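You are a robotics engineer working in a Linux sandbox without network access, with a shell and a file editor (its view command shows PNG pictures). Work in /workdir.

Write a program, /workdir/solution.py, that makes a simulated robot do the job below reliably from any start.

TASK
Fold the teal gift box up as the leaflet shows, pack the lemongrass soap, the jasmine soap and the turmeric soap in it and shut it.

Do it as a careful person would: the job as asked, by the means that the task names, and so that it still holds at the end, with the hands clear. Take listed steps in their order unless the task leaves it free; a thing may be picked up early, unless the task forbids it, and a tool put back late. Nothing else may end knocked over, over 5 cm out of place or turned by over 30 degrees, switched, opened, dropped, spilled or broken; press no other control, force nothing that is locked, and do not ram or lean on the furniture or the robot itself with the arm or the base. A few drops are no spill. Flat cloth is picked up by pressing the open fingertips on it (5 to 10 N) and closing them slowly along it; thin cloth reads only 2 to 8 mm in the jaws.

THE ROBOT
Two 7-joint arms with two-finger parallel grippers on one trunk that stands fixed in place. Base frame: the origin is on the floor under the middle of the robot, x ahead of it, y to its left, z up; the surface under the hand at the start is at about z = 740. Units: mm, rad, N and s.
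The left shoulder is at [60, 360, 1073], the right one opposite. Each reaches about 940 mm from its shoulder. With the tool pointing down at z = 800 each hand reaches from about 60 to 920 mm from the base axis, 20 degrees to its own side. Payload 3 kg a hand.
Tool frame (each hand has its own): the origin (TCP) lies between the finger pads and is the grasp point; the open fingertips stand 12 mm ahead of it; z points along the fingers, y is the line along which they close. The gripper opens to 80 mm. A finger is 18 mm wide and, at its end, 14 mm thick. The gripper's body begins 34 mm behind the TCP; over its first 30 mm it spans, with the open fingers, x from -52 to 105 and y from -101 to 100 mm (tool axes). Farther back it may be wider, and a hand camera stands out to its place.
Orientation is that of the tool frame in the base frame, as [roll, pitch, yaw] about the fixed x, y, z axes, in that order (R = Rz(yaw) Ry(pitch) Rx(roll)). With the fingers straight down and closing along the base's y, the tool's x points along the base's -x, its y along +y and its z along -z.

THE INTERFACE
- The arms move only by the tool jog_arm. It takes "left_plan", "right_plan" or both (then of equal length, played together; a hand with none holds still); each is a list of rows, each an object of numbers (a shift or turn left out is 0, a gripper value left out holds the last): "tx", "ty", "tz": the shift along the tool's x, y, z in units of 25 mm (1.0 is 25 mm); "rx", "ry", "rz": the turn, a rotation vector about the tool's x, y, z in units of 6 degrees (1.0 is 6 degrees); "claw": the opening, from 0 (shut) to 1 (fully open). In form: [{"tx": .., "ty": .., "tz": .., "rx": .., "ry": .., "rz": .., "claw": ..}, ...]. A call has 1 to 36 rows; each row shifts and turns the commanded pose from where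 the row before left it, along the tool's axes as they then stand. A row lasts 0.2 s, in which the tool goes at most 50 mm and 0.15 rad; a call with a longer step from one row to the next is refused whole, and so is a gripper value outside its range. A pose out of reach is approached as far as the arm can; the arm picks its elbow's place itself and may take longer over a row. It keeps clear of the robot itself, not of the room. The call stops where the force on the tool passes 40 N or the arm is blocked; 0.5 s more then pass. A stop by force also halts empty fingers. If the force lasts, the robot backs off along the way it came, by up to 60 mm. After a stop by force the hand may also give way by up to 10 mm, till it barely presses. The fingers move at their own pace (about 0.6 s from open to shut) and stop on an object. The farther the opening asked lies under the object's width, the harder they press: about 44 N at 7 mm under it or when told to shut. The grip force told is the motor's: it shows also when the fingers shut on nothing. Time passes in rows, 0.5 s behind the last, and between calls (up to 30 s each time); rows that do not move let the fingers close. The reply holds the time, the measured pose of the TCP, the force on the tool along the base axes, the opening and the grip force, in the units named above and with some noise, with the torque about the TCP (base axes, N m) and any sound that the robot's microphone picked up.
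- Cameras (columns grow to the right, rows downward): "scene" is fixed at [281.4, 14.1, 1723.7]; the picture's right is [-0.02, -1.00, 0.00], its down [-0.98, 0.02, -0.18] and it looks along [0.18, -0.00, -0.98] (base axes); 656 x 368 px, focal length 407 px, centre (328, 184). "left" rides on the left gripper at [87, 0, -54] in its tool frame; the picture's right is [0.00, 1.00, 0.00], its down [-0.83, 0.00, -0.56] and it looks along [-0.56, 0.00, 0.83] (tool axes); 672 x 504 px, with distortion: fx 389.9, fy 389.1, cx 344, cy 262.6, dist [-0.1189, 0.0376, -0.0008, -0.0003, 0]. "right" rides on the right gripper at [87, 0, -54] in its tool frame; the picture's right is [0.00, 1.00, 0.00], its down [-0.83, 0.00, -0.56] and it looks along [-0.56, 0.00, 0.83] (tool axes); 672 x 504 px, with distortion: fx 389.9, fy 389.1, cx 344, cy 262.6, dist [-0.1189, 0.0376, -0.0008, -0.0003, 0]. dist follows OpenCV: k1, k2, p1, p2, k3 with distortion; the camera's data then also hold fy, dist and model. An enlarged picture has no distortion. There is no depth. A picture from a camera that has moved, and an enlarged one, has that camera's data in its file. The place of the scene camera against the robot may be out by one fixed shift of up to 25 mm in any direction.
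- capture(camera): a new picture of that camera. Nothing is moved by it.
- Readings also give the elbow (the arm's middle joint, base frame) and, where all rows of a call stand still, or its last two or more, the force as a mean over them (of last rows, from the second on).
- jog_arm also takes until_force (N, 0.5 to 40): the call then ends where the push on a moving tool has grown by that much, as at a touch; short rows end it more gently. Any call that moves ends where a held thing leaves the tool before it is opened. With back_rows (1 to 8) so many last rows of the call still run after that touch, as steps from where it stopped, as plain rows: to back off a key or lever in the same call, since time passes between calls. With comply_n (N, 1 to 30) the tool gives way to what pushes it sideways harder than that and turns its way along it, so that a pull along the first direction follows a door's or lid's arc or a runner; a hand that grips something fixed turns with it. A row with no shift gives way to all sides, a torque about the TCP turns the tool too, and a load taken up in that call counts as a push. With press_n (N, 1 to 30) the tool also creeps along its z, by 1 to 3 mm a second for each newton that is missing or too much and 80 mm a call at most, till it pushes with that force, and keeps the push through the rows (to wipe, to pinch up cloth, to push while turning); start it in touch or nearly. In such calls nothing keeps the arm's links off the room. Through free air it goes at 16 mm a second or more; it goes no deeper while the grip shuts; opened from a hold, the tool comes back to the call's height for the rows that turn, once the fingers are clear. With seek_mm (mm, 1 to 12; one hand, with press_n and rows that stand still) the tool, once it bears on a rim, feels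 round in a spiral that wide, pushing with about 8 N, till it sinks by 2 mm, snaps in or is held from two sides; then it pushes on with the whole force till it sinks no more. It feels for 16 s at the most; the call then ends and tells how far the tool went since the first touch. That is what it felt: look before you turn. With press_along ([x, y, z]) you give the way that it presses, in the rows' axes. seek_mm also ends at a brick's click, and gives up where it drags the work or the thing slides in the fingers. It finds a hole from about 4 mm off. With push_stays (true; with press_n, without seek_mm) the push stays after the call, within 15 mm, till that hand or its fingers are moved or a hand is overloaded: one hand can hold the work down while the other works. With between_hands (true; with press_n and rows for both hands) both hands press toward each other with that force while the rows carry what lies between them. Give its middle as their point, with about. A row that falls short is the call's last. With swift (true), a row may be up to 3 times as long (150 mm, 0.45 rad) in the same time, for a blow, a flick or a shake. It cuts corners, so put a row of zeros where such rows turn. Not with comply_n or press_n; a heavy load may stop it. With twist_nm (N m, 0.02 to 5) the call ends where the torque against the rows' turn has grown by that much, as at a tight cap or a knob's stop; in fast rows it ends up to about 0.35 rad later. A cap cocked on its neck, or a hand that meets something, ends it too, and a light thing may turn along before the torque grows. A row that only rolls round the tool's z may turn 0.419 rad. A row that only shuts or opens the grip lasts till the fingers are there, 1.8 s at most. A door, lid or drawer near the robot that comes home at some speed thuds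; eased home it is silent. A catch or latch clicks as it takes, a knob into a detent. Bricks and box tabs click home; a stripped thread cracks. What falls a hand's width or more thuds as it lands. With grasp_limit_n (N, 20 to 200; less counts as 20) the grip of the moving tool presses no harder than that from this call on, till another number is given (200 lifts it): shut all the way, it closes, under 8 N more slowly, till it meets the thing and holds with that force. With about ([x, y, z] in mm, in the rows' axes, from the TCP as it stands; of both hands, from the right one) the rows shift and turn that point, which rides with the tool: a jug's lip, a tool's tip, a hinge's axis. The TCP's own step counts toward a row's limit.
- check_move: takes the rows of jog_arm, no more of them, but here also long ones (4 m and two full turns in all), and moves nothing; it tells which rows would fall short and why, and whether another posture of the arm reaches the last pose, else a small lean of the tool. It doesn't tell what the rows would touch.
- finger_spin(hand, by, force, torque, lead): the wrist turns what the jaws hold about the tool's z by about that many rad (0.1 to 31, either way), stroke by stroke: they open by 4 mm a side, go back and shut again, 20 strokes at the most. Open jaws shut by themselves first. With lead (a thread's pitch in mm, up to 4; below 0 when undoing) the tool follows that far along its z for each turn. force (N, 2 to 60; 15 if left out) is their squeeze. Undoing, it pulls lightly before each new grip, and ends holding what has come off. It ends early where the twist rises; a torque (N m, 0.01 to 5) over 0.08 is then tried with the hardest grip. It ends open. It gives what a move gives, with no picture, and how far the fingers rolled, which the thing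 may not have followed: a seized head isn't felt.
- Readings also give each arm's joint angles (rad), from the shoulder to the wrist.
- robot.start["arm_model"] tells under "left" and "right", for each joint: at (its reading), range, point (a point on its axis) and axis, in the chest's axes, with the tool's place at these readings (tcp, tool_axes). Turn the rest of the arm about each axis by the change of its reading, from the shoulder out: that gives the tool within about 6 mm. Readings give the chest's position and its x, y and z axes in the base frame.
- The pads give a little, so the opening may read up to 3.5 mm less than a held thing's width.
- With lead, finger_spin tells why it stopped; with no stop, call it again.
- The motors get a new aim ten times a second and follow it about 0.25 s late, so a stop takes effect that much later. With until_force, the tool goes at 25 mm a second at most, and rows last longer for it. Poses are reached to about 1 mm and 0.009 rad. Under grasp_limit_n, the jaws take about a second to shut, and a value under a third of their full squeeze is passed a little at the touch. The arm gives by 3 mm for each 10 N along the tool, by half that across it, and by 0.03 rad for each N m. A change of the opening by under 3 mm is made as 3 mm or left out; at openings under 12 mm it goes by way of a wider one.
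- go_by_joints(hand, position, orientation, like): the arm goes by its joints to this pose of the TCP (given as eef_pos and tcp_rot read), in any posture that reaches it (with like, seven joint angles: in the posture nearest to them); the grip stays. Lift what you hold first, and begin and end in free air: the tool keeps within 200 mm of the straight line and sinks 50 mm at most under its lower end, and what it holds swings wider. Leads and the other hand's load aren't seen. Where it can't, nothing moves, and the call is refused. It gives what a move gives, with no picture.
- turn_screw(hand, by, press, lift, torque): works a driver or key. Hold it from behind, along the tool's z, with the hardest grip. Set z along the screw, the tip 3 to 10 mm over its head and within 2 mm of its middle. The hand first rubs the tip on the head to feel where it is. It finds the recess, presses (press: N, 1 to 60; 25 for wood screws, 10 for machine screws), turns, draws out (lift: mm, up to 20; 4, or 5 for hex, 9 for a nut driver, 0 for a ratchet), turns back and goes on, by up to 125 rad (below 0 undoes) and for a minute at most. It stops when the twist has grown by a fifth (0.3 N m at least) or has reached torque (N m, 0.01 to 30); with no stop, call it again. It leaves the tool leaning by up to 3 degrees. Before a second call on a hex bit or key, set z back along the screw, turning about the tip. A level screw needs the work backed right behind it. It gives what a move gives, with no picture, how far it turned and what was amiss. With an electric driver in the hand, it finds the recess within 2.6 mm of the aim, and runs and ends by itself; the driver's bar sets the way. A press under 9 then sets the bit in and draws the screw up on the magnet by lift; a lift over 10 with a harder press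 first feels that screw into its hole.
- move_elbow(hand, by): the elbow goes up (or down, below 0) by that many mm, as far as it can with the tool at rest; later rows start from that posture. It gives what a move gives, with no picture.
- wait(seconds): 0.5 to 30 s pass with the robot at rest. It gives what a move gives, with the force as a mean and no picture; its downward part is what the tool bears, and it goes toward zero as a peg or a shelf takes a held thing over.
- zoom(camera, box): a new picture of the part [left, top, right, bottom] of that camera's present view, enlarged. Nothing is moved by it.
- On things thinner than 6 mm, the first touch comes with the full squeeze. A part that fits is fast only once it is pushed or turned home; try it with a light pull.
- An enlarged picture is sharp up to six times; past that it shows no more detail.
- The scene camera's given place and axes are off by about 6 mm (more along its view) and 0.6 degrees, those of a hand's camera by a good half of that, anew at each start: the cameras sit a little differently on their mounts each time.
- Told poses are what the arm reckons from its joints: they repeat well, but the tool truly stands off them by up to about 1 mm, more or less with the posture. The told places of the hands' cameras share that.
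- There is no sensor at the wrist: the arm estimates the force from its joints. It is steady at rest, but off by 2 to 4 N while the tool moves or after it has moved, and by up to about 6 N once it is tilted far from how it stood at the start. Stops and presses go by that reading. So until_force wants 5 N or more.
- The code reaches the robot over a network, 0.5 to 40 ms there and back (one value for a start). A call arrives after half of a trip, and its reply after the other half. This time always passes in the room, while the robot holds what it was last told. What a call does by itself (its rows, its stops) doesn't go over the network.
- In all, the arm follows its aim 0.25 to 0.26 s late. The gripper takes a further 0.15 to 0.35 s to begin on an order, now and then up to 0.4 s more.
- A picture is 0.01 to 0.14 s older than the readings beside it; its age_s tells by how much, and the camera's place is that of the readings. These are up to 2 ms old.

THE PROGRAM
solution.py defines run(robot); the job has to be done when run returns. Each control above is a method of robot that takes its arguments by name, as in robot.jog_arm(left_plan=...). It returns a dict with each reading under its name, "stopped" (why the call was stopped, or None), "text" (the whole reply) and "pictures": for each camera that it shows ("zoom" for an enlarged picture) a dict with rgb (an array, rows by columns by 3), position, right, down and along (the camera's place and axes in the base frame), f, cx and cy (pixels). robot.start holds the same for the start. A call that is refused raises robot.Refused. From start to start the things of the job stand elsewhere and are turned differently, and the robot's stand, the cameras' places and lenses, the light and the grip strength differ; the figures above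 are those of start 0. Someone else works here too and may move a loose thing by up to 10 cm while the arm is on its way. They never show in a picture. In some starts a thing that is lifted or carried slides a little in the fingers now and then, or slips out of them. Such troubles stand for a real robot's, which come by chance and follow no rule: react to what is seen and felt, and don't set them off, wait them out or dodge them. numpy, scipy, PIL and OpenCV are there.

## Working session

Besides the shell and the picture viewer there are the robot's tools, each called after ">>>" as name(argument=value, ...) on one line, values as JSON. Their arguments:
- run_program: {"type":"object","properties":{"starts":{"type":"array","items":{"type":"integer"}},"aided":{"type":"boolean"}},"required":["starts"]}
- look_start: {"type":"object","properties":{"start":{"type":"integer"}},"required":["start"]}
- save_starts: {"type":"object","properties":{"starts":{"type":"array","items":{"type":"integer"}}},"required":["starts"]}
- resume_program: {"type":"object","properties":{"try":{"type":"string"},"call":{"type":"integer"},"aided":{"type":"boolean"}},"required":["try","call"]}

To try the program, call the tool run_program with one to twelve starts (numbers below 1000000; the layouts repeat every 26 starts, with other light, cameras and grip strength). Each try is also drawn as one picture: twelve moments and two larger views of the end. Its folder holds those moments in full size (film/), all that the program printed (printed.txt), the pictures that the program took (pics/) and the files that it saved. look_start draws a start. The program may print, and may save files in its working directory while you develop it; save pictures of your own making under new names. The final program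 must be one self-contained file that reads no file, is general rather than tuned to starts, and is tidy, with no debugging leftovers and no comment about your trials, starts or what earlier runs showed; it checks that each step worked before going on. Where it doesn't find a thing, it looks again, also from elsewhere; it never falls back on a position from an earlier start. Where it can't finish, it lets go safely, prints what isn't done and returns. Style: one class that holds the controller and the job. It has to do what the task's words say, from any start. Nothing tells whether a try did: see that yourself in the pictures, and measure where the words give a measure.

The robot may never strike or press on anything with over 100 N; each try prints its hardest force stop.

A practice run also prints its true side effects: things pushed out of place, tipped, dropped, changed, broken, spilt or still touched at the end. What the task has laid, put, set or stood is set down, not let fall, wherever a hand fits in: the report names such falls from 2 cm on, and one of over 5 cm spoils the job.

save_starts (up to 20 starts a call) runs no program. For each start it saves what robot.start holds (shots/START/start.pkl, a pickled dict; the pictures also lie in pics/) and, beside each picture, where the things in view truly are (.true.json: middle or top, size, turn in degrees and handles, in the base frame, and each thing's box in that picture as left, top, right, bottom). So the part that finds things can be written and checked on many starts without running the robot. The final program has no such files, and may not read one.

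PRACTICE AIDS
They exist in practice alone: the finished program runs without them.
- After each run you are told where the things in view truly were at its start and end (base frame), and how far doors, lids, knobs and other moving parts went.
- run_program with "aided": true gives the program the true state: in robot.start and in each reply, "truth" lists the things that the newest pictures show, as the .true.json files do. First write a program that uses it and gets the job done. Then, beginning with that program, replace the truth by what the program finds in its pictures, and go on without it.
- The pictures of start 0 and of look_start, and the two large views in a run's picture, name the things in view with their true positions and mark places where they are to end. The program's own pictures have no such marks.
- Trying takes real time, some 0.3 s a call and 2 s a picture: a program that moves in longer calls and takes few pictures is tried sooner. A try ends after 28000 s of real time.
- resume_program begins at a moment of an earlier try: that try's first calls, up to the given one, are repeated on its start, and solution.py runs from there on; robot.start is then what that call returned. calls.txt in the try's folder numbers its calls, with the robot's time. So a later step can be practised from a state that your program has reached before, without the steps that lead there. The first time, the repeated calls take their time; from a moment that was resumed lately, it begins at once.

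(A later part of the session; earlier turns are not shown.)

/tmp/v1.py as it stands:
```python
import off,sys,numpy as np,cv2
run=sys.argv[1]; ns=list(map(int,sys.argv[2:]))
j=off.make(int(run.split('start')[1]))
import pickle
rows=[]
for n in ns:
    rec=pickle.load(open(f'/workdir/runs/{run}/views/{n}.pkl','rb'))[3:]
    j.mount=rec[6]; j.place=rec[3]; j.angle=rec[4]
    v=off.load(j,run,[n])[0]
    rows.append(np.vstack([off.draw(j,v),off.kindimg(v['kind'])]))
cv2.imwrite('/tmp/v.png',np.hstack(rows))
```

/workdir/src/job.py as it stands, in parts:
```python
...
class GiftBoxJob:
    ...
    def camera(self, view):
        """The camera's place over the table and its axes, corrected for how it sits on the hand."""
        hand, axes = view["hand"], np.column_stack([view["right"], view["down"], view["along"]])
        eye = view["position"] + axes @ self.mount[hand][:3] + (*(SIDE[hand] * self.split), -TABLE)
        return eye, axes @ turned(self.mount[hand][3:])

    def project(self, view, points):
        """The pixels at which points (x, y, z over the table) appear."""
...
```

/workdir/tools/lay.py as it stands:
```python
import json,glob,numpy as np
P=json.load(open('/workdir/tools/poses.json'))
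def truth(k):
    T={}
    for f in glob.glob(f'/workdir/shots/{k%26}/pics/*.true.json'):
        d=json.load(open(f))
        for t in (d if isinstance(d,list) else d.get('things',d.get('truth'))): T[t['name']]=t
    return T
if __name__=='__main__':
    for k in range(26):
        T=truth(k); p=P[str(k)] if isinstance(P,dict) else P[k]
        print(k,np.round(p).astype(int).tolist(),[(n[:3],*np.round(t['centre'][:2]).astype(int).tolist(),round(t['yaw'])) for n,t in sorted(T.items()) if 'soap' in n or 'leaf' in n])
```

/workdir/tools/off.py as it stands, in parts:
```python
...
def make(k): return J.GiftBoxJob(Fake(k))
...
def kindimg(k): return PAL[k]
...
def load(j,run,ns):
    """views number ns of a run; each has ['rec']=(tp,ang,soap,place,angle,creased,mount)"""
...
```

```bash
cd /workdir && sed -n 880,1334p src/job.py
```

```text
        return np.array([*placed(goal, (-MIDDLE, 0)), goal[2]])

    def in_the_way(self, point, margin=0):
        """Whether a soap here would be under the working hands, near the leaflet or a shoulder, or on the box's way."""
        if abs(point[1]) < 220 + margin or point[0] > self.room(point[1], 110) - 140 - margin or self.cramped(point, margin):
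            return True
        outline = cv2.convexHull(np.float32(np.vstack(self.box_shapes(BASE))[:, :2]))
        place = self.next_place(self.place, 15, 5)
        while place is not None:
            if cv2.pointPolygonTest(outline, within(place, point).tolist(), True) > -55 - margin:
                return True
            place = self.next_place(place, 15, 5)
        return False

    def slide_box(self, goal):
        """Slide the box to a place under the fingertips of both hands, which go a little farther as they creep."""
        u, apart = (0, 62) if self.creased else (MIDDLE, 85)

        def at(hand, share, z):
            start, end = placed(self.place, (u, 0)), placed(goal, (u, 0))
            frame = (*(start + share * (end - start)), (share - 0.55) * (goal[2] - self.place[2]))
            return self.to(0, SIDE[hand] * apart, z, SIDE[hand] * 90, (5, SIDE[hand] * 8), pace=6, claw=12, frame=frame)

        self.stand_by()
        for hand in SIDE:
            self.set_elbow(hand, SIDE[hand] * max(SIDE[hand] * at(hand, share, 0)["pose"][1] for share in (0, 1)))
        self.move({hand: [{**at(hand, 0, 170), "pace": 35, "claw": 80}] for hand in SIDE})
        self.confirm()
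        self.move({hand: [{**at(hand, 0, 50), "pace": 25}] for hand in SIDE})
        for hand in SIDE:
            self.land(hand, at(hand, 0, BOARD + 2.5), 16)
        self.move({hand: [*(at(hand, share, self.aim[hand][2]) for share in np.linspace(0.1, 1.15, 8)), STILL] for hand in SIDE})
        self.move({hand: self.ascent(hand, 90) for hand in SIDE})

    def drag_box(self, goal):
        """Draw the box to a place by its front wall."""
        hand = "left" if self.place[1] > 20 else "right"

        def at(z, pace=35, frame=None):
            return self.to(-57.5, 0, z, SIDE[hand] * 90, pace=pace, frame=frame)

        self.approach(hand, {**at(90), "claw": 26}, height=170)
        self.confirm()
        self.go(hand, at(55), at(28, 6), {"claw": 17}, {"claw": 0}, STILL, at(28, 10, goal), STILL, {"claw": 26}, grasp_limit_n=20)
        self.go(hand, at(90, 15, goal), grasp_limit_n=200)

    def arrange(self):
        """Clear the soaps out of the way and bring the box to its station."""
        for _ in range(16):
            for name in self.loose():
                if self.in_the_way(self.soaps[name][:2]) and not self.in_tray(self.soaps[name][:2]):
                    self.put_aside(self.grasp(name, ALL_GRIPS, 6), name)
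            goal = self.next_place(self.place, 130, 60)
            if goal is None:
                return
            (self.drag_box if self.locked() else self.slide_box)(goal)
            self.place = goal
            views = self.overview(outs=(200,))
            if not self.measure(views):
                self.survey()
        raise RuntimeError("the box does not follow the hand")

    def settle(self, states=(), upset=False):
        """See to it that the box is at its station with room round it, and tell in which of these states it is."""
        for _ in range(6):
            try:
                if upset:
                    self.survey(states)
                    self.arrange()
                self.stand_by()
                views = [self.look(hand) for hand in SIDE]
                if self.measure(views, states) and not self.cluttered(views) and not self.strayed():
                    return views
            except self.troubles as trouble:
                print("While arranging things:", trouble)
                self.let_go()
            upset = True
        raise RuntimeError("the box cannot be brought to where it is worked on")

    def strayed(self):
        return not self.is_shut() and (np.abs(self.place - (self.station(), 0, 0)) > (16, 35, 8)).any()

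    # ------------------------------------------------------------------ folding

    def hold(self, hand, u, v, opening, force=22):
        """Pin the box down with the fingertips of one hand."""
        def step(z):
            return self.to(u, v, z, SIDE[hand] * 90, (0, SIDE[hand] * 8), claw=opening)

        if self.aim[hand][2] < 10:      # it only shifts its hold
            self.approach(hand, step(15), height=15)
        else:
            self.approach(hand, step(75))
            self.confirm()
        self.land(hand, step(BOARD + 1.1), force)

    def lift_edge(self, hand, name, step, width, angles, sag=0.0):
        """Press a finger's back against the edge of a flat panel and turn the panel up by friction.

        step(out, z) puts the finger's back so far out from the crease.  Gives the table's height and
        how much farther out than expected the edge was felt.
        """
        outward = unit((step(1, 0)["pose"] - step(0, 0)["pose"])[:2])

        def leaning(out, z, pace=6):
            """The hand leans a little, for two fingertips that rub on the table together chatter."""
            return {"pose": step(out, z + 0.7)["pose"] - (0, 0, 0, 0, *(3 * outward)), "pace": pace, "claw": 0}

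        self.approach(hand, leaning(width + 6, 10), height=75)
        table = self.land(hand, leaning(width + 6, 0), 0) - 0.7
        if not angles:
            return table, 0
        self.go(hand, leaning(width + 6, table + 0.6), leaning(width - 1.5, table + 0.6, 2), leaning(width - 3.5, table - 0.8, 1.5),
                STILL)
        give = (self.aim[hand] - self.pose(hand))[:3]
        shift, preload = -3.5 - give[:2] @ outward, max(-give[:2] @ outward, self.preload[name])
        self.preload[name] += 0.8       # should the edge slip off, the finger presses harder next time
        path = []
        for angle in angles:
            (cos, sin), radius, fade = ray(angle), width - sag * angle, 1 - angle / 120
            path.append(leaning(shift + radius * cos + 1.5 * sin - preload * fade,
                                table + radius * sin + 1.5 * (1 - cos) + give[2] * fade - angle / 15))
        self.go(hand, *path, STILL)
        return table, shift

    def fold_up(self, hand, name, hinge, azimuth, grab, seconds, *holds):
        """Turn a panel up at a point of its crease, get a finger behind it and bend it over, grab mm from the crease.

        The other hand pins the box with the first of the holds for the lifting and with the last for the bending.
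        """
        outward = -self.faces[name][0][0, :2]
        width = ((self.corners[name][:, :2] - hinge) @ outward).max()
        final, shift = self.bend[name.split()[-1]], 0

        def step(out, z, pace=6):
            return self.to(*(hinge + outward * (out + shift + FINGER)), z, azimuth, pace=pace)

        def behind(angle):
            cos, sin = ray(angle)
            if angle <= 90:
                return step(width * cos + 1.5 * sin - 2.5 * cos ** 2,
                            max(table + 1.5, 1.5 * (1 - cos) + width * (sin - 1) + grab))
            return step(grab * cos + 1.5 * sin, 1.5 * (1 - cos) + grab * sin)

        self.hold(OTHER[hand], *holds[0])
        table, shift = self.lift_edge(hand, name, step, width, range(4, 41, 4) if self.angle[name] < 10 else ())
        self.go(hand, step(width + 5, max(table + 2, self.pose(hand)[2] - 4)), step(width + 5, table + 1.5), STILL)
        for hold in holds[1:]:
            self.hold(OTHER[hand], *hold)
        self.go(hand, *map(behind, np.arange(15, final, 6)), behind(final), STILL, STILL)
        self.pause(seconds)
        self.go(hand, *map(behind, np.arange(final, 90, -12)), step(max(16, width * ray(final / 2)[0]), grab + 2, 8), step(24, 60, 15))

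    def fold_side(self, hand):
        sign = SIDE[hand]
        self.fold_up(hand, f"{hand} side", np.array([-22, sign * 96.5]), sign * 180, 27, 8, (28, -sign * 50, 80))
        self.angle.update({f"{hand} front ear": -12, f"{hand} back ear": -12})

    def fold_ear(self, hand, end):
        """Pinch an ear and swing it round its crease into the box."""
        sign, way, final = SIDE[hand], 1 if end == "back" else -1, self.bend["ear"]

        def at(angle, z=21, pace=8, claw=None):
            u, v = (58.2, 96.5) + 40 * ray(-angle)
            return self.to(way * u, sign * v, z, sign * (90 + way * (90 - angle)), pace=pace, claw=claw)

        first = max(0, self.angle[f"{hand} {end} ear"])
        self.hold(OTHER[hand], 0, -sign * 64, 50, 18)
        self.approach(hand, at(first, claw=36), height=80)
        self.go(hand, {"claw": 0}, STILL, *map(at, np.arange(first + 7.5, final, 7.5)), at(final), STILL, STILL)
        self.pause(6)
        self.go(hand, *map(at, np.arange(final - 7.5, 87, -7.5)), at(87), {"claw": 30}, at(87, 60, 12))

    def front_step(self, out, z, pace=6, gap=0):
        """A step that puts the back of the right hand's farther finger so far out from the front wall's crease."""
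        return self.to(-61.5 - out - FINGER - gap / 2, -58, z, -90, pace=pace, claw=gap)

    def front_rim(self):
        """How far out from the crease and how high over it the front wall's free edge is."""
        return ray(np.cumsum([self.angle[name] for name in FRONT])) @ (39, 7, 39.5)

    def lift_front(self):
        """Bend the flat front wall till its edge stands clear of the table."""
        self.hold("left", 100, 28, 80, 26)
        self.lift_edge("right", "front wall", self.front_step, 85.5, [*range(2, 20, 2), *range(20, 57, 3)], sag=1 / 15)
        self.go("right", self.front_step(62, 75))
        self.angle.update(zip(FRONT, (12, 7, 0)))

    def unroll_front(self):
        """Press a front wall that has curled up without locking flat again."""
        def at(u, z):
            return self.to(u, -28, z, -90, pace=6, claw=0)

        self.hold("left", 125, 50, 80, 26)
        self.approach("right", at(-10, 30))
        self.go("right", at(-95, 30), at(-116, 20), at(-125, BOARD + 1), STILL, until_force=20)
        self.pause(10)
        self.angle.update(zip(FRONT, (12, 22, 6)))

    def fold_front(self):
        """Raise the front wall by its edge, roll it over the ears and push its tabs home."""
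        rim, gap = self.front_rim(), 30

        def behind(angle):
            out, z = min(82.5 - angle / 15, np.hypot(*rim) - 4) * ray(angle) + 1.5 * ray(angle - 90)
            return self.front_step(out, max(z - 9.5, 1.5), gap=gap)

        def rolled(wall, curl):
            out, z = 39 * ray(wall) + 7 * ray(wall + 0.58 * curl) + 23.5 * ray(wall + curl) + 1.5 * ray(wall + curl - 90)
            return self.front_step(out, z + 1.5, gap=gap)

        def astride(u, z):
            return self.to(u, -58, z, -90, pace=3 if z > 10 else 2)

        self.hold("left", 100, 28, 80, 26)
        self.approach("right", self.front_step(rim[0] + 10, max(rim[1] - 16, 1.5), gap=gap))
        self.go("right", *map(behind, np.arange(np.degrees(np.arctan2(*rim[::-1])), 66, 4)), behind(68), STILL)
        self.go("right", *map(rolled, (62, 70, 77, 83, 86, 86, 86), (25, 28, 33, 42, 55, 66, 76)), STILL)
        self.go("right", rolled(86, 90), *map(astride, (-54.5, -51.5, -49.5, -49), (40, 28, 15, 6)), STILL, until_force=25)
        self.push_tabs_home()

    def push_tabs_home(self):
        """Squeeze the inner wall upright with both hands, for its tabs drag on the floor, then press on its top."""
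        def at(hand, u, z, pace, claw=None):
            return self.to(u, SIDE[hand] * 58, z, SIDE[hand] * 90, (0, 5 * (hand == "left")), pace=pace, claw=claw)

        self.rise("left", 70)
        self.go("left", at("left", 90, 70, 20, claw=40), at("left", -49.5, 70, 25), STILL, at("left", -49.5, 9, 6))
        self.clicks = 0
        for gap in (24, 18, 13, 0, 0):
            self.move({hand: [at(hand, -63 + max(gap, 10) / 2, 8.5, 2, gap), *[STILL] * 4] for hand in SIDE}, may_stop=True)
        if max(self.reading[hand + "_grip_width"] for hand in SIDE) < 5:
            raise RuntimeError("the front wall has slipped off the finger")
        self.go("left", {"claw": 22}, STILL, at("left", -58, 54, 8), at("left", -52, 54, 8, claw=0), STILL, at("left", -52, 46, 2))
        for left, right in ((38, 6), (35, 3), (32, 0), (31, -4)):
            steps = {"left": [at("left", -52, left, 1), STILL, STILL], "right": [at("right", -58, right, 1), STILL, STILL]}
            if self.move(steps, may_stop=True) or self.clicks >= 2:
                break
        self.go("right", at("right", -58, 7, 3), {"claw": 22 if self.clicks else 70}, STILL, at("right", -58, 90, 8))
        if self.clicks:
            self.go("left", at("left", -52, 31.5, 1), STILL, STILL, may_stop=True)
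        self.rise("left", 90, pace=8)
        self.angle.update({f"{side} front ear": 90 for side in SIDE})
        self.angle.update(FRONT_STATES[-1 if self.clicks else -2])

    def fold_wing(self, hand):
        sign = SIDE[hand]
        self.fold_up(hand, f"{hand} wing", np.array([168, sign * 92]), sign * 180, 21, 8,
                     (124, -sign * 22, 60), (128, -sign * 56, 60))

    def fold_flap(self):
        """Crease the flap only lightly: its spring against the front wall is what keeps the lid shut."""
        self.fold_up("right", "flap", np.array([213.5, -26]), -90, 21, 2, (135, 50, 80, 26))

    def fold_back(self):
        """Take the lid by its right wing and stand it up together with the back wall."""
        def at(angle, out=13, pace=8):
            u, z = (61.5, BOARD / 2) + 88.5 * ray(angle) + out * ray(angle + 90)
            return self.to(u, -91.5, z, 0, (25 - angle, 0), pace=pace)

        first, final = self.angle["back wall"], self.bend["wall"]
        self.hold("left", -72, 55, 80)
        self.approach("right", {**at(first, 70), "claw": 30}, height=150)
        self.go("right", at(first, 50), at(first), {"claw": 0}, STILL)
        self.go("right", *map(at, np.arange(first + 5, final, 5)), at(final), STILL)
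        self.pause(20)
        self.go("right", *map(at, range(85, 54, -5)), {"claw": 24}, STILL, at(55, 45))

    def crease(self, name, fold, *args):
        """Fold a panel, further each time, till it keeps its angle."""
        kind = name.split()[-1]
        wanted, slack, _, most = CREASES[kind]
        for _ in range(5):
            folded = self.attempt(fold, *args)
            if folded:
                self.angle[name] = wanted
            self.settle([{name: angle} for angle in range(0, 126, 3)], upset=not folded)
            if self.angle[name] >= wanted - slack:
                return
            if folded and self.angle[name] > wanted / 2:
                self.bend[kind] = min(most, self.bend[kind] + (wanted - self.angle[name]) / KEPT)
        raise RuntimeError(f"the {name} does not stay folded")

    def lock_front(self):
        action = None
        for _ in range(10):
            if action == self.fold_front and self.angle["wall top"] + self.angle["inner wall"] > 35:
                action = self.unroll_front
            else:
                action = self.fold_front if self.front_rim()[1] > 12 else self.lift_front
            self.settle(FRONT_STATES, upset=not self.attempt(action))
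            if self.locked():
                return
        raise RuntimeError("the front wall's tabs do not catch")

    def locked(self):
        return self.angle["front wall"] > 80 and self.angle["wall top"] + self.angle["inner wall"] > 160

    # ------------------------------------------------------------------ packing and shutting

    def place_soap(self, name):
        hand = self.grasp(name, END_GRIPS, 13)
        if self.on_edge[name]:
            self.put_aside(hand, name)
            return
        sign, v = SIDE[hand], SOAPS[name][1]

        def at(v, z, u=SOAP_U):
            return self.to(u, v, z, sign * 90, pace=25)

        here = {"pose": self.aim[hand]}
        if self.in_tray(here["pose"][:2]):
            self.carry(hand, self.shifted(here, (0, 0, 46), pace=8))
        else:
            self.carry(hand, self.shifted(here, (0, 0, 32), pace=10), at(sign * 200, 45, 35), at(sign * 170, 61, 20))
            self.confirm()
        self.carry(hand, at(v, 61))
        self.put(hand, at(v, BOARD + 13), 73)

    def lies_packed(self, views, name):
        spot = SOAP_U, SOAPS[name][1]
        if not self.find_soap(views, name, placed(self.place, spot)) or self.on_edge[name]:
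            return False
        u, v = within(self.place, self.soaps[name][:2]) - spot
        return abs(u) < 28 and abs(v) < 7 and abs(wrap(self.soaps[name][2] - self.place[2], 180)) < 10

    def pack(self, name):
        """Lay a soap at its place in the box, and see to it that those before it are still at theirs."""
        due = [*self.packed, name]
        for _ in range(7):
            self.attempt(self.place_soap, self.loose()[0])
            views = self.settle()
            self.packed = [soap for soap in due if self.lies_packed(views, soap)]
            if self.packed == due:
                return
            self.settle(upset=True)
        raise RuntimeError(f"the {self.loose()[0]} soap does not get into the box")

    def close_lid(self):
        """Swing the lid over with the right hand while the left one stops the box and then tucks the flap in."""
        def tilted(point, roll, out, pace=8):
            u, z = point + out * ray(-roll)
            return self.to(u, -22, z, -90, (roll, 0), pace=pace, claw=80)

        def push(angle):
            wall, roll = np.interp(angle, (48, 80, 100), (48, 77, 90)), np.interp(angle, (70, 130), (10, 35))
            point = on_lid(wall, angle - wall, np.interp(angle, (60, 100, 140), (97, 90, 85)))
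            if angle <= 75:
                point = on_lid(wall, angle - wall, 113) + (1.5 * ray(angle)[0], 0) - 16 * ray(90 - roll)
            return tilted(point, roll, 40 + FINGER)

        def rock(lid, pace=3):
            """One fingertip backs the back wall; the other bears on the lid."""
            heel = np.array([63.0, 25.0])
            return tilted(heel, np.degrees(np.arccos((heel - on_lid(90, lid, 0)) @ ray(lid) / 80)) - lid, -40, pace)

        def front(u, v, z, pace=35, claw=None, lean=30):
            return self.to(u, v, z, 180, (-lean, 0), pace=pace, claw=claw)

        def tuck(lid, flap, radius=22, back=0, pace=3):
            u, z = on_lid(90, lid, 113, 0) + radius * ray(90 + lid + flap) + 1.5 * ray(lid + flap)
            return front(u - 7.6 - back, 22, max(z, 51.5) - 4.4, pace)

        def together(**steps):
            """Move both hands, each by as much farther as its arm has given way."""
            self.move({hand: [self.shifted(step, (self.aim[hand] - self.pose(hand))[:3] * (1, 0, 1)), STILL]
                       for hand, step in steps.items()})

        u, z = on_lid(self.angle["back wall"], self.angle["lid"], 113) - (61.5, 0)
        first = min(np.degrees(np.arctan2(z, u)) - 9, 94)
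        self.set_elbow("left")
        self.approach("right", self.shifted(push(first), (0, 0, 110)), height=190)
        self.approach("left", front(-90, 0, 90, claw=70, lean=12))
        self.confirm()
        self.go("left", front(-85, 0, 20, 10), front(-71, 0, 12, 3))
        self.go("right", {**push(first), "pace": 15}, *map(push, np.arange(100, first, -6)[::-1]))
        self.go("right", *map(push, range(105, 146, 5)))
        self.go("left", front(-100, 0, 20, claw=0), front(-100, 22, 70))
        self.go("right", rock(62, 4), rock(66), STILL)
        self.go("left", tuck(66, 35, back=30, pace=35), tuck(66, 35, pace=10))
        for lid, flap, radius in ((66, 55, 22), (66, 70, 22), (66, 85, 22), (66, 100, 22), (66, 112, 22), (66, 114, 22),
                                  (69, 112, 23), (72, 109, 23), (74, 107, 21), (76, 105, 17), (78, 103, 14)):
            together(left=tuck(lid, flap, radius), right=rock(lid))
        self.go("left", front(-100, 22, 70, 10))
        for lid in (84, 87, 90, 92):
            self.go("right", rock(lid, 1), STILL)
        self.pause(6)
        self.go("right", rock(80, 2), STILL, self.shifted(rock(80), (15, 0, 40), pace=6), self.to(50, -100, 180, -90))
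        self.go("left", front(-85, 22, 110, lean=12), self.to(30, 125, 175, 90, claw=80))
        self.angle.update({"back wall": 88, "lid": 92, "flap": 88})

    def shut(self):
        for _ in range(4):
            closed = self.attempt(self.close_lid)
            self.pause(5)
            self.settle(LID_STATES, upset=not closed)
            if self.is_shut():
                return
        raise RuntimeError("the lid does not stay shut")

    def is_shut(self):
        return self.angle["back wall"] > 80 and self.angle["back wall"] + self.angle["lid"] > 174

    # ------------------------------------------------------------------ the job

    def attempt(self, action, *args):
        """Try an action; if it runs into trouble, let go and tell so."""
        try:
            action(*args)
        except self.troubles as trouble:
            print("Trying again:", trouble)
            self.let_go()
            return False
        return True

    def prepare(self):
        self.calibrate()
        self.settle(upset=True)

    def free_front(self):
        """The lid is worked on with a hand between the box and the robot."""
        self.nearest = 350
        self.settle()

    def steps(self):
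        """What is to be done: for each step its name, its method and the method's arguments."""
        def creases(fold, pattern, *cases):
            return [("fold the " + pattern.format(*case), self.crease, pattern.format(*case), fold, *case) for case in cases]

        hands = [(hand,) for hand in SIDE]
        return [("make room for the work", self.prepare),
                *creases(self.fold_side, "{} side", *hands),
                *creases(self.fold_ear, "{} {} ear", *((hand, end) for hand in SIDE for end in ("back", "front"))),
                ("lock the front wall", self.lock_front),
                *creases(self.fold_wing, "{} wing", *hands),
                *creases(self.fold_flap, "flap", ()),
                ("make room for the lid", self.free_front),
                *creases(self.fold_back, "back wall", ()),
                *((f"pack the {name} soap", self.pack, name) for name in SOAPS),
                ("shut the lid", self.shut)]

    def run(self):
        steps = self.steps()
        for index, (_, method, *args) in enumerate(steps):
            try:
                method(*args)
            except self.troubles as trouble:
                print(f"Giving up: {trouble}. Not done:", "; ".join(step[0] for step in steps[index:]))
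                self.attempt(self.let_go)
                return
        print("The box is folded, packed and shut.")


def run(robot):
    GiftBoxJob(robot).run()
```

```bash
cd /workdir && ./py /tmp/v1.py 080_start120 449 535; cat tools/off.py | head -80
```

```text
"""offline harness: a GiftBoxJob without robot, fed with pickled views"""
import sys,pickle,numpy as np,cv2,importlib.util,time
sys.path.insert(0,'/workdir/tools'); sys.path.insert(0,'/workdir/src')
import job as J
from lay import truth,P
class Fake:
    Refused=RuntimeError
    def __init__(s,k): s.start=pickle.load(open(f'/workdir/shots/{k%26}/start.pkl','rb'))
def make(k): return J.GiftBoxJob(Fake(k))
def views(j,recs):
    out=[]
    for v,pose,w in recs:
        v=dict(v); j.sort_pixels(v,pose,w); out.append(v)
    return out
PAL=np.uint8([(60,110,160),(140,140,0),(255,255,255),(0,200,0),(0,128,255),(30,30,30),(128,0,128)])
def kindimg(k): return PAL[k]
def draw(j,v,place=None,angle=None,scale=1):
    im=cv2.resize(v['rgb'][...,::-1].copy(),None,fx=scale,fy=scale,interpolation=cv2.INTER_CUBIC)
    place=j.place if place is None else place; angle=j.angle if angle is None else angle
    for (n,c),ax,o in zip(j.corners.items(),*j.panel_poses(place,angle)):
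        p=(j.project(v,c[len(c)//2:]@ax.T+o)+.5)*scale-.5; cv2.polylines(im,[np.int32(p*16)],True,(0,0,255),1,cv2.LINE_AA,4)
    return im
import os,glob
from PIL import Image
def load(j,run,ns):
    """views number ns of a run; each has ['rec']=(tp,ang,soap,place,angle,creased,mount)"""
    alln=sorted(int(f[:-4]) for f in os.listdir(f'/workdir/runs/{run}/views')); pics=sorted(p for p in glob.glob(f'/workdir/runs/{run}/pics/*.png') if not os.path.basename(p).startswith('000'))
    pics=pics[len(pics)-len(alln):]
    out=[]
    for n in ns:
        v,pose,w,*rec=pickle.load(open(f'/workdir/runs/{run}/views/{n}.pkl','rb'))
        v['rgb']=np.array(Image.open(pics[alln.index(n)]).convert('RGB')); j.sort_pixels(v,pose,w); v['rec']=rec; out.append(v)
    return out
def nums(run): return sorted(int(f[:-4]) for f in os.listdir(f'/workdir/runs/{run}/views'))
def err(j,tp): return np.r_[J.within(tp,j.place[:2]),J.wrap(j.place[2]-tp[2])].round(1)
```

View /tmp/v.png

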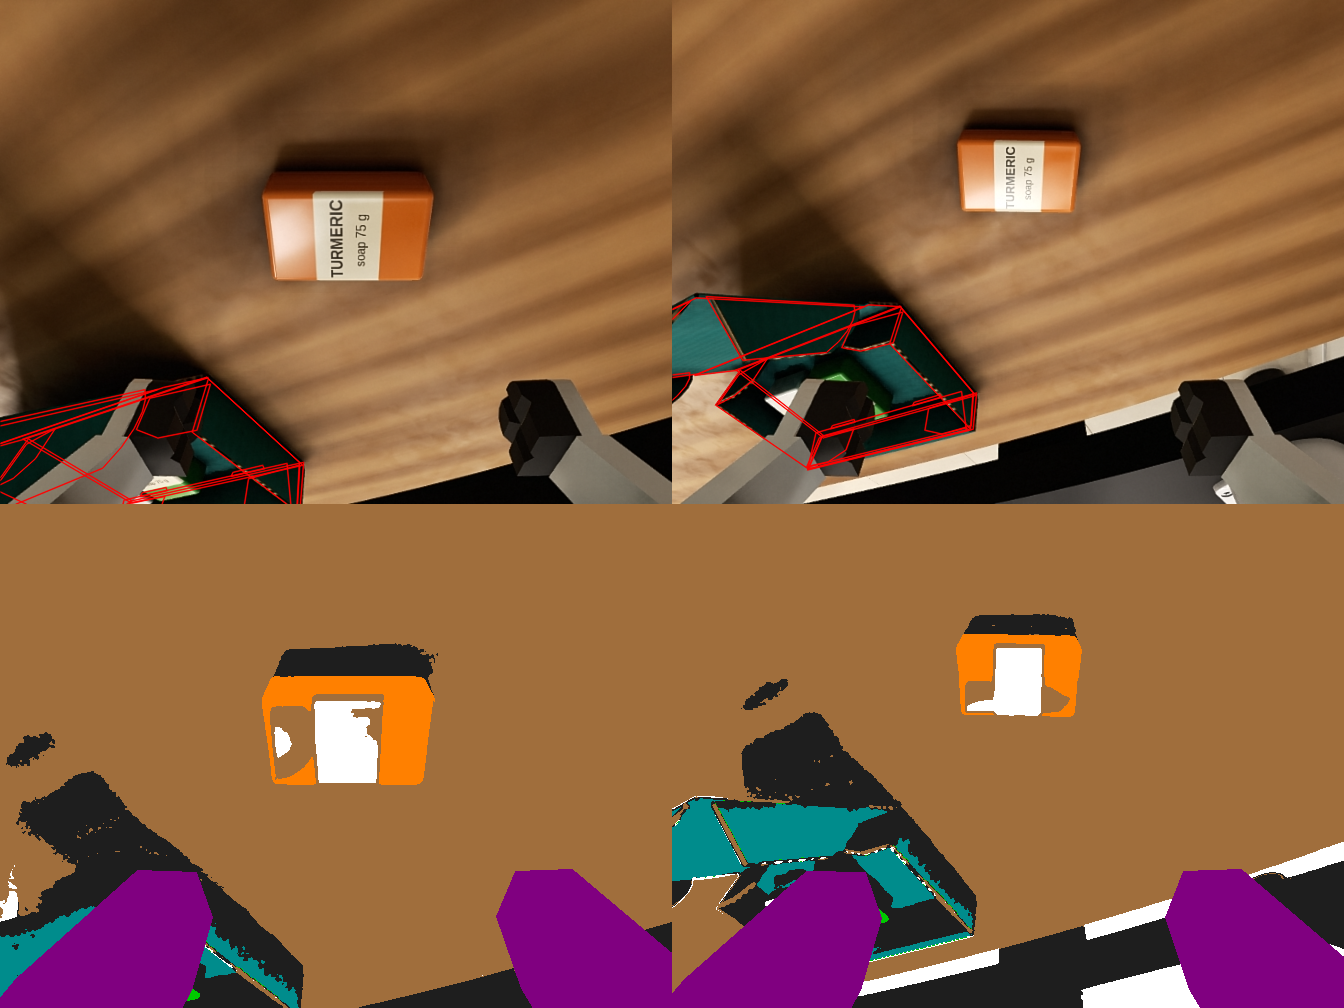

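```bash
cd /workdir && cat > /tmp/h1.py <<'E'
import off,sys,numpy as np,cv2,pickle
run=sys.argv[1]; ns=list(map(int,sys.argv[2:]))
j=off.make(int(run.split('start')[1]))
rows=[]
for n in ns:
    rec=pickle.load(open(f'/workdir/runs/{run}/views/{n}.pkl','rb'))[3:]
    j.mount=rec[6]; j.place=rec[3]; j.angle=rec[4]
    v=off.load(j,run,[n])[0]
    im=cv2.GaussianBlur(v['rgb'].astype(np.float32),(0,0),0.8)
    r,g,b=np.moveaxis(im,-1,0)
    hue=(r-g)/np.maximum(r-b,5)
    w=v['kind']==0
    print(n,'wood hue',np.percentile(hue[w],(1,10,50,90,99)).round(2),'light',np.percentile(im.sum(-1)[w],(10,50,90,99)).round(), 'orange hue',np.percentile(hue[v['kind']==4],(1,10,50,90,99)).round(2))
    h=cv2.applyColorMap(np.uint8(np.clip((hue-0.2)/0.7,0,1)*255),cv2.COLORMAP_JET)
    rows.append(cv2.resize(np.vstack([v['rgb'][...,::-1],off.kindimg(v['kind']),h]),None,fx=.6,fy=.6,interpolation=cv2.INTER_AREA))
cv2.imwrite('/tmp/v.png',np.hstack(rows))
E
./py /tmp/h1.py 080_start120 449 451 533 535
```

```text
449 wood hue [0.45 0.5  0.53 0.55 0.58] light [170. 251. 387. 534.] orange hue [0.57 0.58 0.61 0.73 0.78]
451 wood hue [0.44 0.49 0.53 0.55 0.56] light [195. 280. 391. 530.] orange hue [0.54 0.55 0.59 0.74 0.8 ]
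533 wood hue [0.45 0.5  0.53 0.55 0.58] light [158. 234. 361. 502.] orange hue [0.57 0.58 0.6  0.74 0.8 ]
535 wood hue [0.44 0.49 0.53 0.55 0.57] light [204. 292. 408. 550.] orange hue [0.53 0.55 0.59 0.72 0.77]
```

View /tmp/v.png

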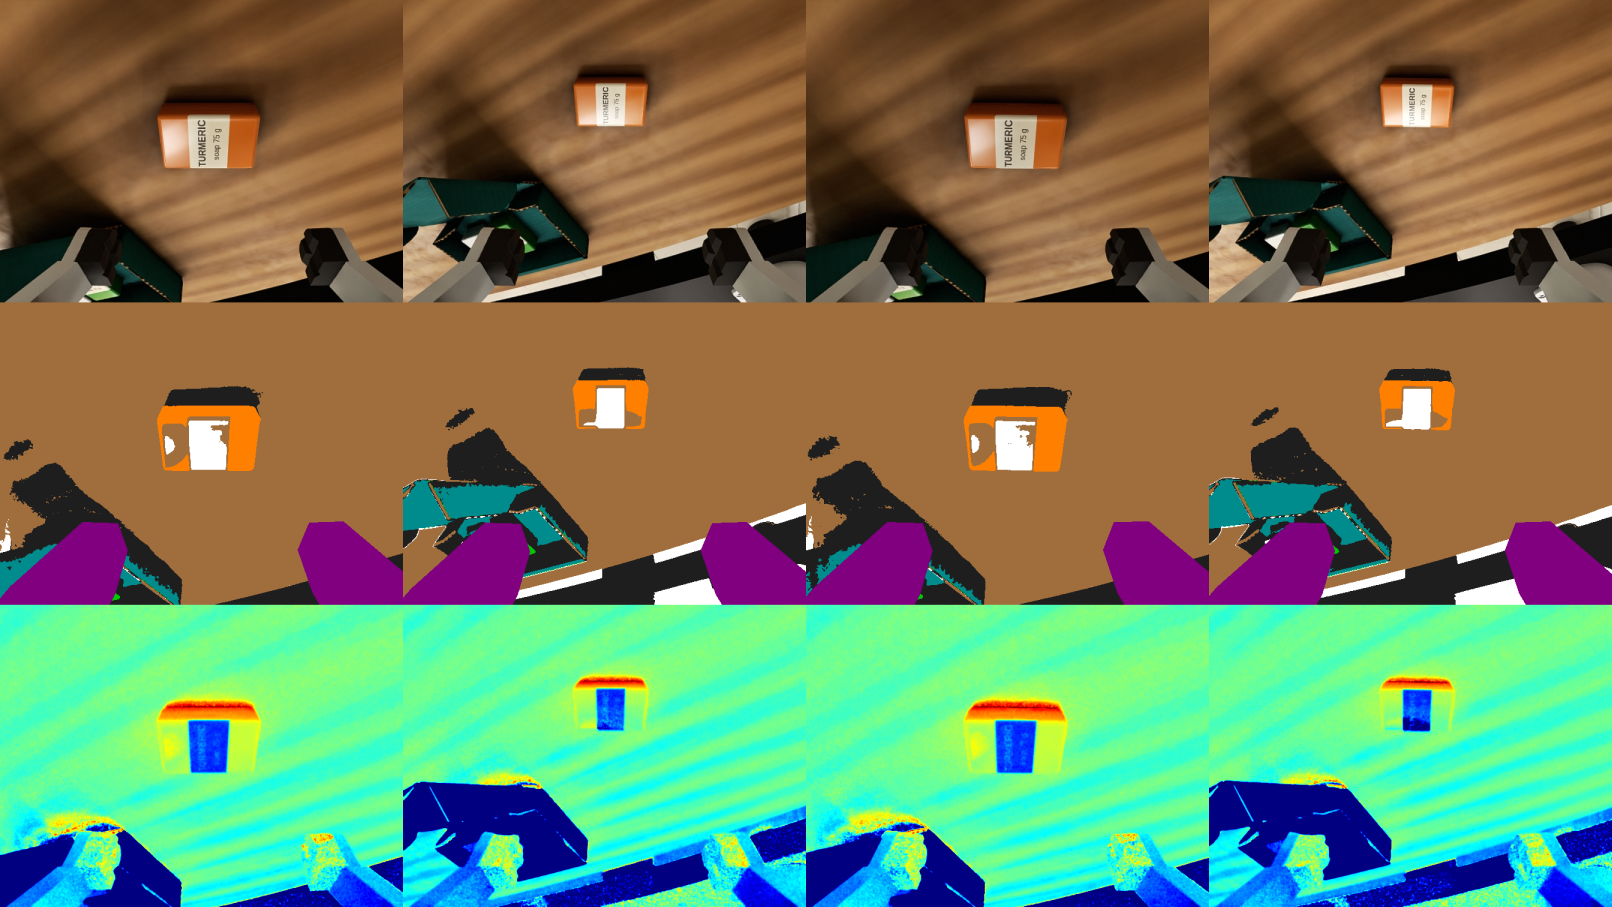

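```bash
cd /workdir && ls -d runs/0[6-9]*/views | wc -l; (time ./py tools/soaptest.py '0[78][05-9]') 2>&1 | tail -50
```

```text
55
close 113 median [0.5 0.6 0.4] p90 [1.4 1.3 1.2] share [0.36 0.62 0.79] ratio [0. 0. 0.]
over 245 median [0.6 0.6 0.6] p90 [1.7 1.3 1.6] share [0.36 0.49 0.67] ratio [0. 0. 0.]
tray 329 median [0.5 0.8 0.5] p90 [1.2 1.9 1.1] share [0.65 0.7  0.82] ratio [0. 0. 0.]
standby 9 median [1.6 1.2 1.2] p90 [29.3 27.  91.4] share [0.41 0.42 0.57] ratio [0. 0. 0.]
075_start60 [523, 524] jasmine True [  8.1 -17.6  72.4] 15.0 0.68 True 0
075_start60 [523, 524] jasmine True [  8.1 -17.6  72.4] 15.0 0.68 True 0
075_start60 [523, 524] jasmine True [  8.1 -17.6  72.4] 15.0 0.68 True 0
075_start75 [29, 30, 32, 33] lemongrass False [99. 99. 99.] 12.0 0.34 False 0
075_start75 [208, 209, 211, 212] lemongrass False [99. 99. 99.] 12.0 0.35 False 0
075_start75 [310, 311, 313, 314] lemongrass False [99. 99. 99.] 12.0 0.35 False 0
078_start106 [29, 30, 32, 33] lemongrass False [99. 99. 99.] 12.0 0.32 False 0
078_start106 [482] turmeric False [99. 99. 99.] 12.0 0.21 False 0
078_start106 [499, 500] turmeric True [-0.2  0.1  3.9] 12.0 0.57 False 0
078_start107 [431] turmeric False [99. 99. 99.] 12.0 0.27 False 0
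078_start108 [377, 378] jasmine True [ 11.9   9.  -89.5] 12.0 0.95 False 0
078_start110 [28, 29, 31, 32] turmeric False [99. 99. 99.] 12.0 0.1 False 0
078_start110 [249, 250, 252, 253] turmeric False [99. 99. 99.] 12.0 0.09 False 0
078_start110 [410, 411, 413, 414] turmeric False [99. 99. 99.] 12.0 0.11 False 0
078_start113 [451, 452] lemongrass False [99. 99. 99.] 12.0 0.22 False 0
080_start114 [29, 30, 32, 33] jasmine True [-1.   0.8  3.7] 12.0 0.75 False 0
080_start120 [449] turmeric False [99. 99. 99.] 12.0 0.34 False 0
080_start120 [451] turmeric False [99. 99. 99.] 12.0 0.33 False 0
080_start120 [491] turmeric False [99. 99. 99.] 12.0 0.34 False 0
080_start120 [493] turmeric False [99. 99. 99.] 12.0 0.35 False 0
080_start120 [533] turmeric False [99. 99. 99.] 12.0 0.34 False 0

real	3m24.344s
user	6m35.579s
sys	0m3.661s
```

```bash
cd /workdir && cat > /tmp/c1.py <<'E'
import off,sys,numpy as np,cv2,pickle
cases=[('075_start75',[29,30,32,33],'lemongrass'),('078_start106',[29,30,32,33],'lemongrass'),('078_start110',[28,29,31,32],'turmeric'),('078_start106',[482],'turmeric'),('078_start107',[431],'turmeric'),('078_start113',[451,452],'lemongrass'),('080_start120',[449,451],'turmeric')]
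tiles=[]
for run,ns,name in cases:
    j=off.make(int(run.split('start')[1]))
    for n in ns:
        rec=pickle.load(open(f'/workdir/runs/{run}/views/{n}.pkl','rb'))[3:]
        j.mount=rec[6]; j.place=rec[3]; j.angle=rec[4]
        v=off.load(j,run,[n])[0]
        c=np.array(rec[2][name]['centre'])-(0,0,740)
        p=j.project(v,c[None])[0]; d=np.linalg.norm(j.camera(v)[0]-c); r=int(70*390/d)
        if not(0<p[0]<672 and 0<p[1]<504): continue
        M=np.float32([[100/r,0,100-p[0]*100/r],[0,100/r,100-p[1]*100/r]])
        a=cv2.warpAffine(v['rgb'][...,::-1].copy(),M,(200,200)); b=cv2.warpAffine(off.kindimg(v['kind']),M,(200,200),flags=cv2.INTER_NEAREST)
        cv2.putText(a,f'{run[-3:]} {n}',(2,14),0,.5,(255,255,255),1)
        tiles.append(np.vstack([a,b]))
while len(tiles)%7: tiles.append(tiles[0]*0)
cv2.imwrite('/tmp/v.png',np.vstack([np.hstack(tiles[i:i+7]) for i in range(0,len(tiles),7)]))
E
./py /tmp/c1.py
```

```text
(no output)
```

View /tmp/v.png

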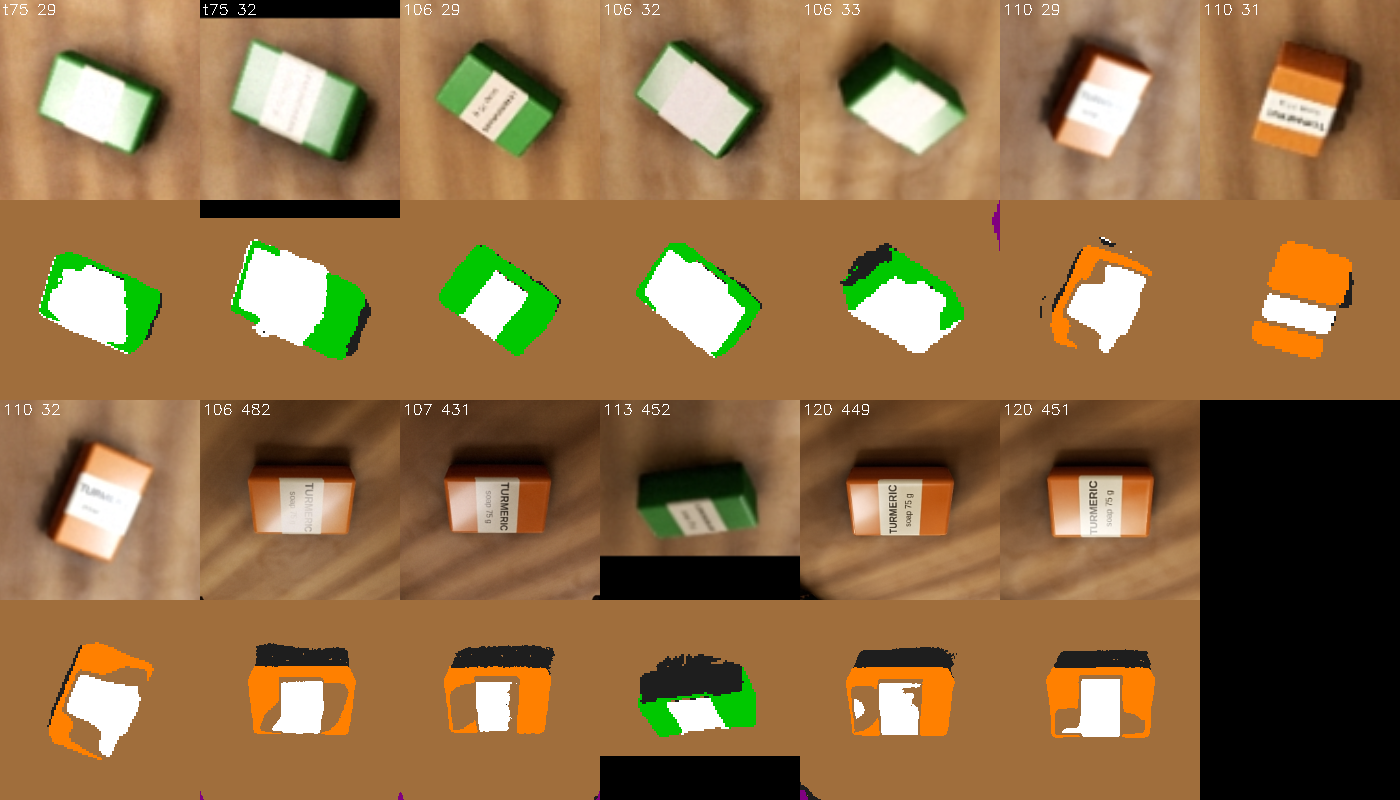

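```bash
cd /workdir && (time ./py tools/soaptest.py '0[678]') > /tmp/base.txt 2>&1; tail -70 /tmp/base.txt
```

```text
073_start39 [489, 490, 492, 493] lemongrass True [-3.  -5.4  2.9] 22.0 0.63 True 0
073_start39 [498] lemongrass True [ 0.1 -0.9  0. ] 22.0 0.79 True 0
073_start39 [504] lemongrass True [ 0.3 -0.6 -0.6] 22.0 0.79 True 0
073_start39 [521, 522] lemongrass True [ 1.9 27.4 20.4] 22.0 0.81 False 0
073_start39 [527, 528, 530, 531] lemongrass True [ -0.5  -0.6 -37.4] 22.0 0.61 True 0
073_start39 [550] lemongrass True [  0.1   0.2 -36.7] 22.0 0.73 True 0
073_start39 [556] lemongrass True [  0.4   0.6 -36.5] 22.0 0.73 True 0
073_start39 [562] lemongrass True [  0.1   0.4 -36. ] 22.0 0.72 True 0
073_start39 [568] lemongrass True [  0.1   0.5 -35.9] 22.0 0.73 True 0
073_start39 [579, 580] lemongrass True [ 2.1 28.6 21.9] 22.0 0.81 False 0
073_start39 [585, 586, 588, 589] lemongrass True [ -0.7  -0.7 -37.5] 22.0 0.63 True 0
073_start39 [608] lemongrass True [  0.2   0.2 -35. ] 22.0 0.72 True 0
073_start39 [614] lemongrass True [  0.1  -0.2 -36.8] 22.0 0.73 True 0
073_start39 [620] lemongrass True [  0.4   1.  -36.6] 22.0 0.73 True 0
073_start39 [626] lemongrass True [ -0.   -0.1 -36.9] 22.0 0.74 True 0
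073_start39 [637, 638] lemongrass True [ 1.7 29.6 21.7] 22.0 0.82 False 0
073_start39 [643, 644, 646, 647] lemongrass True [ -0.7  -0.4 -36.7] 22.0 0.62 True 0
073_start39 [666] lemongrass True [  0.4   0.  -36.4] 22.0 0.72 True 0
073_start39 [672] lemongrass True [ -0.1   0.3 -36. ] 22.0 0.73 True 0
073_start39 [678] lemongrass True [  0.1   0.3 -36.4] 22.0 0.73 True 0
073_start39 [684] lemongrass True [  0.3   0.7 -36. ] 22.0 0.73 True 0
073_start39 [695, 696] lemongrass True [ 2.3 29.3 21. ] 22.0 0.7 False 0
073_start39 [701, 702, 704, 705] lemongrass True [ -0.9  -0.3 -36.4] 22.0 0.61 True 0
073_start39 [724] lemongrass True [  0.1   0.3 -36.3] 22.0 0.72 True 0
073_start39 [730] lemongrass True [  0.2   0.1 -36.5] 22.0 0.73 True 0
073_start39 [736] lemongrass True [  0.3   0.4 -35.9] 22.0 0.72 True 0
073_start39 [742] lemongrass True [  0.4   0.4 -36.1] 22.0 0.73 True 0
073_start39 [753, 754] lemongrass True [ 2.2 27.5 23.3] 22.0 0.82 False 0
073_start39 [759, 760, 762, 763] lemongrass True [ -1.1  -0.3 -38.7] 22.0 0.62 True 0
073_start39 [782] lemongrass True [  0.3   0.5 -36.6] 22.0 0.71 True 0
073_start39 [788] lemongrass True [  0.    0.5 -36. ] 22.0 0.73 True 0
073_start39 [794] lemongrass True [  0.2   0.5 -36.2] 22.0 0.72 True 0
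073_start39 [800] lemongrass True [ -0.    0.2 -36.5] 22.0 0.73 True 0
073_start39 [811, 812] lemongrass True [ 1.9 28.8 19.1] 22.0 0.75 False 0
073_start39 [817, 818, 820, 821] lemongrass True [ -0.7  -0.4 -38.4] 22.0 0.62 True 0
073_start39 [840] lemongrass True [  0.2   0.4 -35.6] 22.0 0.72 True 0
073_start39 [846] lemongrass True [  0.3  -0.2 -36.2] 22.0 0.73 True 0
073_start39 [852] lemongrass True [  0.1   0.3 -36.2] 22.0 0.73 True 0
073_start39 [858] lemongrass True [  0.    0.1 -36.8] 22.0 0.73 True 0
073_start39 [869, 870] lemongrass True [ 2.  30.  22.1] 22.0 0.85 False 0
073_start39 [875, 876, 878, 879] lemongrass True [ -0.7   0.  -38.6] 22.0 0.6 True 0
074_start39 [423, 424, 426, 427] lemongrass True [-4.8 -5.2 13.2] 22.0 0.62 True 0
074_start39 [432] lemongrass True [-0.8 -0.4 10.4] 22.0 0.79 True 0
074_start39 [450, 451] lemongrass True [ 3.5 13.  42.2] 12.0 0.43 False 0
074_start39 [498, 499] lemongrass True [  0.4   9.  -66.5] 12.0 0.58 False 0
075_start60 [523, 524] jasmine True [  8.1 -17.6  72.4] 15.0 0.68 True 0
075_start60 [523, 524] jasmine True [  8.1 -17.6  72.4] 15.0 0.68 True 0
075_start60 [523, 524] jasmine True [  8.1 -17.6  72.4] 15.0 0.68 True 0
075_start75 [29, 30, 32, 33] lemongrass False [99. 99. 99.] 12.0 0.34 False 0
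075_start75 [208, 209, 211, 212] lemongrass False [99. 99. 99.] 12.0 0.35 False 0
075_start75 [310, 311, 313, 314] lemongrass False [99. 99. 99.] 12.0 0.35 False 0
078_start106 [29, 30, 32, 33] lemongrass False [99. 99. 99.] 12.0 0.32 False 0
078_start106 [482] turmeric False [99. 99. 99.] 12.0 0.21 False 0
078_start106 [499, 500] turmeric True [-0.2  0.1  3.9] 12.0 0.57 False 0
078_start107 [431] turmeric False [99. 99. 99.] 12.0 0.27 False 0
078_start108 [377, 378] jasmine True [ 11.9   9.  -89.5] 12.0 0.95 False 0
078_start110 [28, 29, 31, 32] turmeric False [99. 99. 99.] 12.0 0.1 False 0
078_start110 [249, 250, 252, 253] turmeric False [99. 99. 99.] 12.0 0.09 False 0
078_start110 [410, 411, 413, 414] turmeric False [99. 99. 99.] 12.0 0.11 False 0
078_start113 [451, 452] lemongrass False [99. 99. 99.] 12.0 0.22 False 0
080_start114 [29, 30, 32, 33] jasmine True [-1.   0.8  3.7] 12.0 0.75 False 0
080_start120 [449] turmeric False [99. 99. 99.] 12.0 0.34 False 0
080_start120 [451] turmeric False [99. 99. 99.] 12.0 0.33 False 0
080_start120 [491] turmeric False [99. 99. 99.] 12.0 0.34 False 0
080_start120 [493] turmeric False [99. 99. 99.] 12.0 0.35 False 0
080_start120 [533] turmeric False [99. 99. 99.] 12.0 0.34 False 0

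real	7m39.958s
user	14m59.926s
sys	0m7.025s
```

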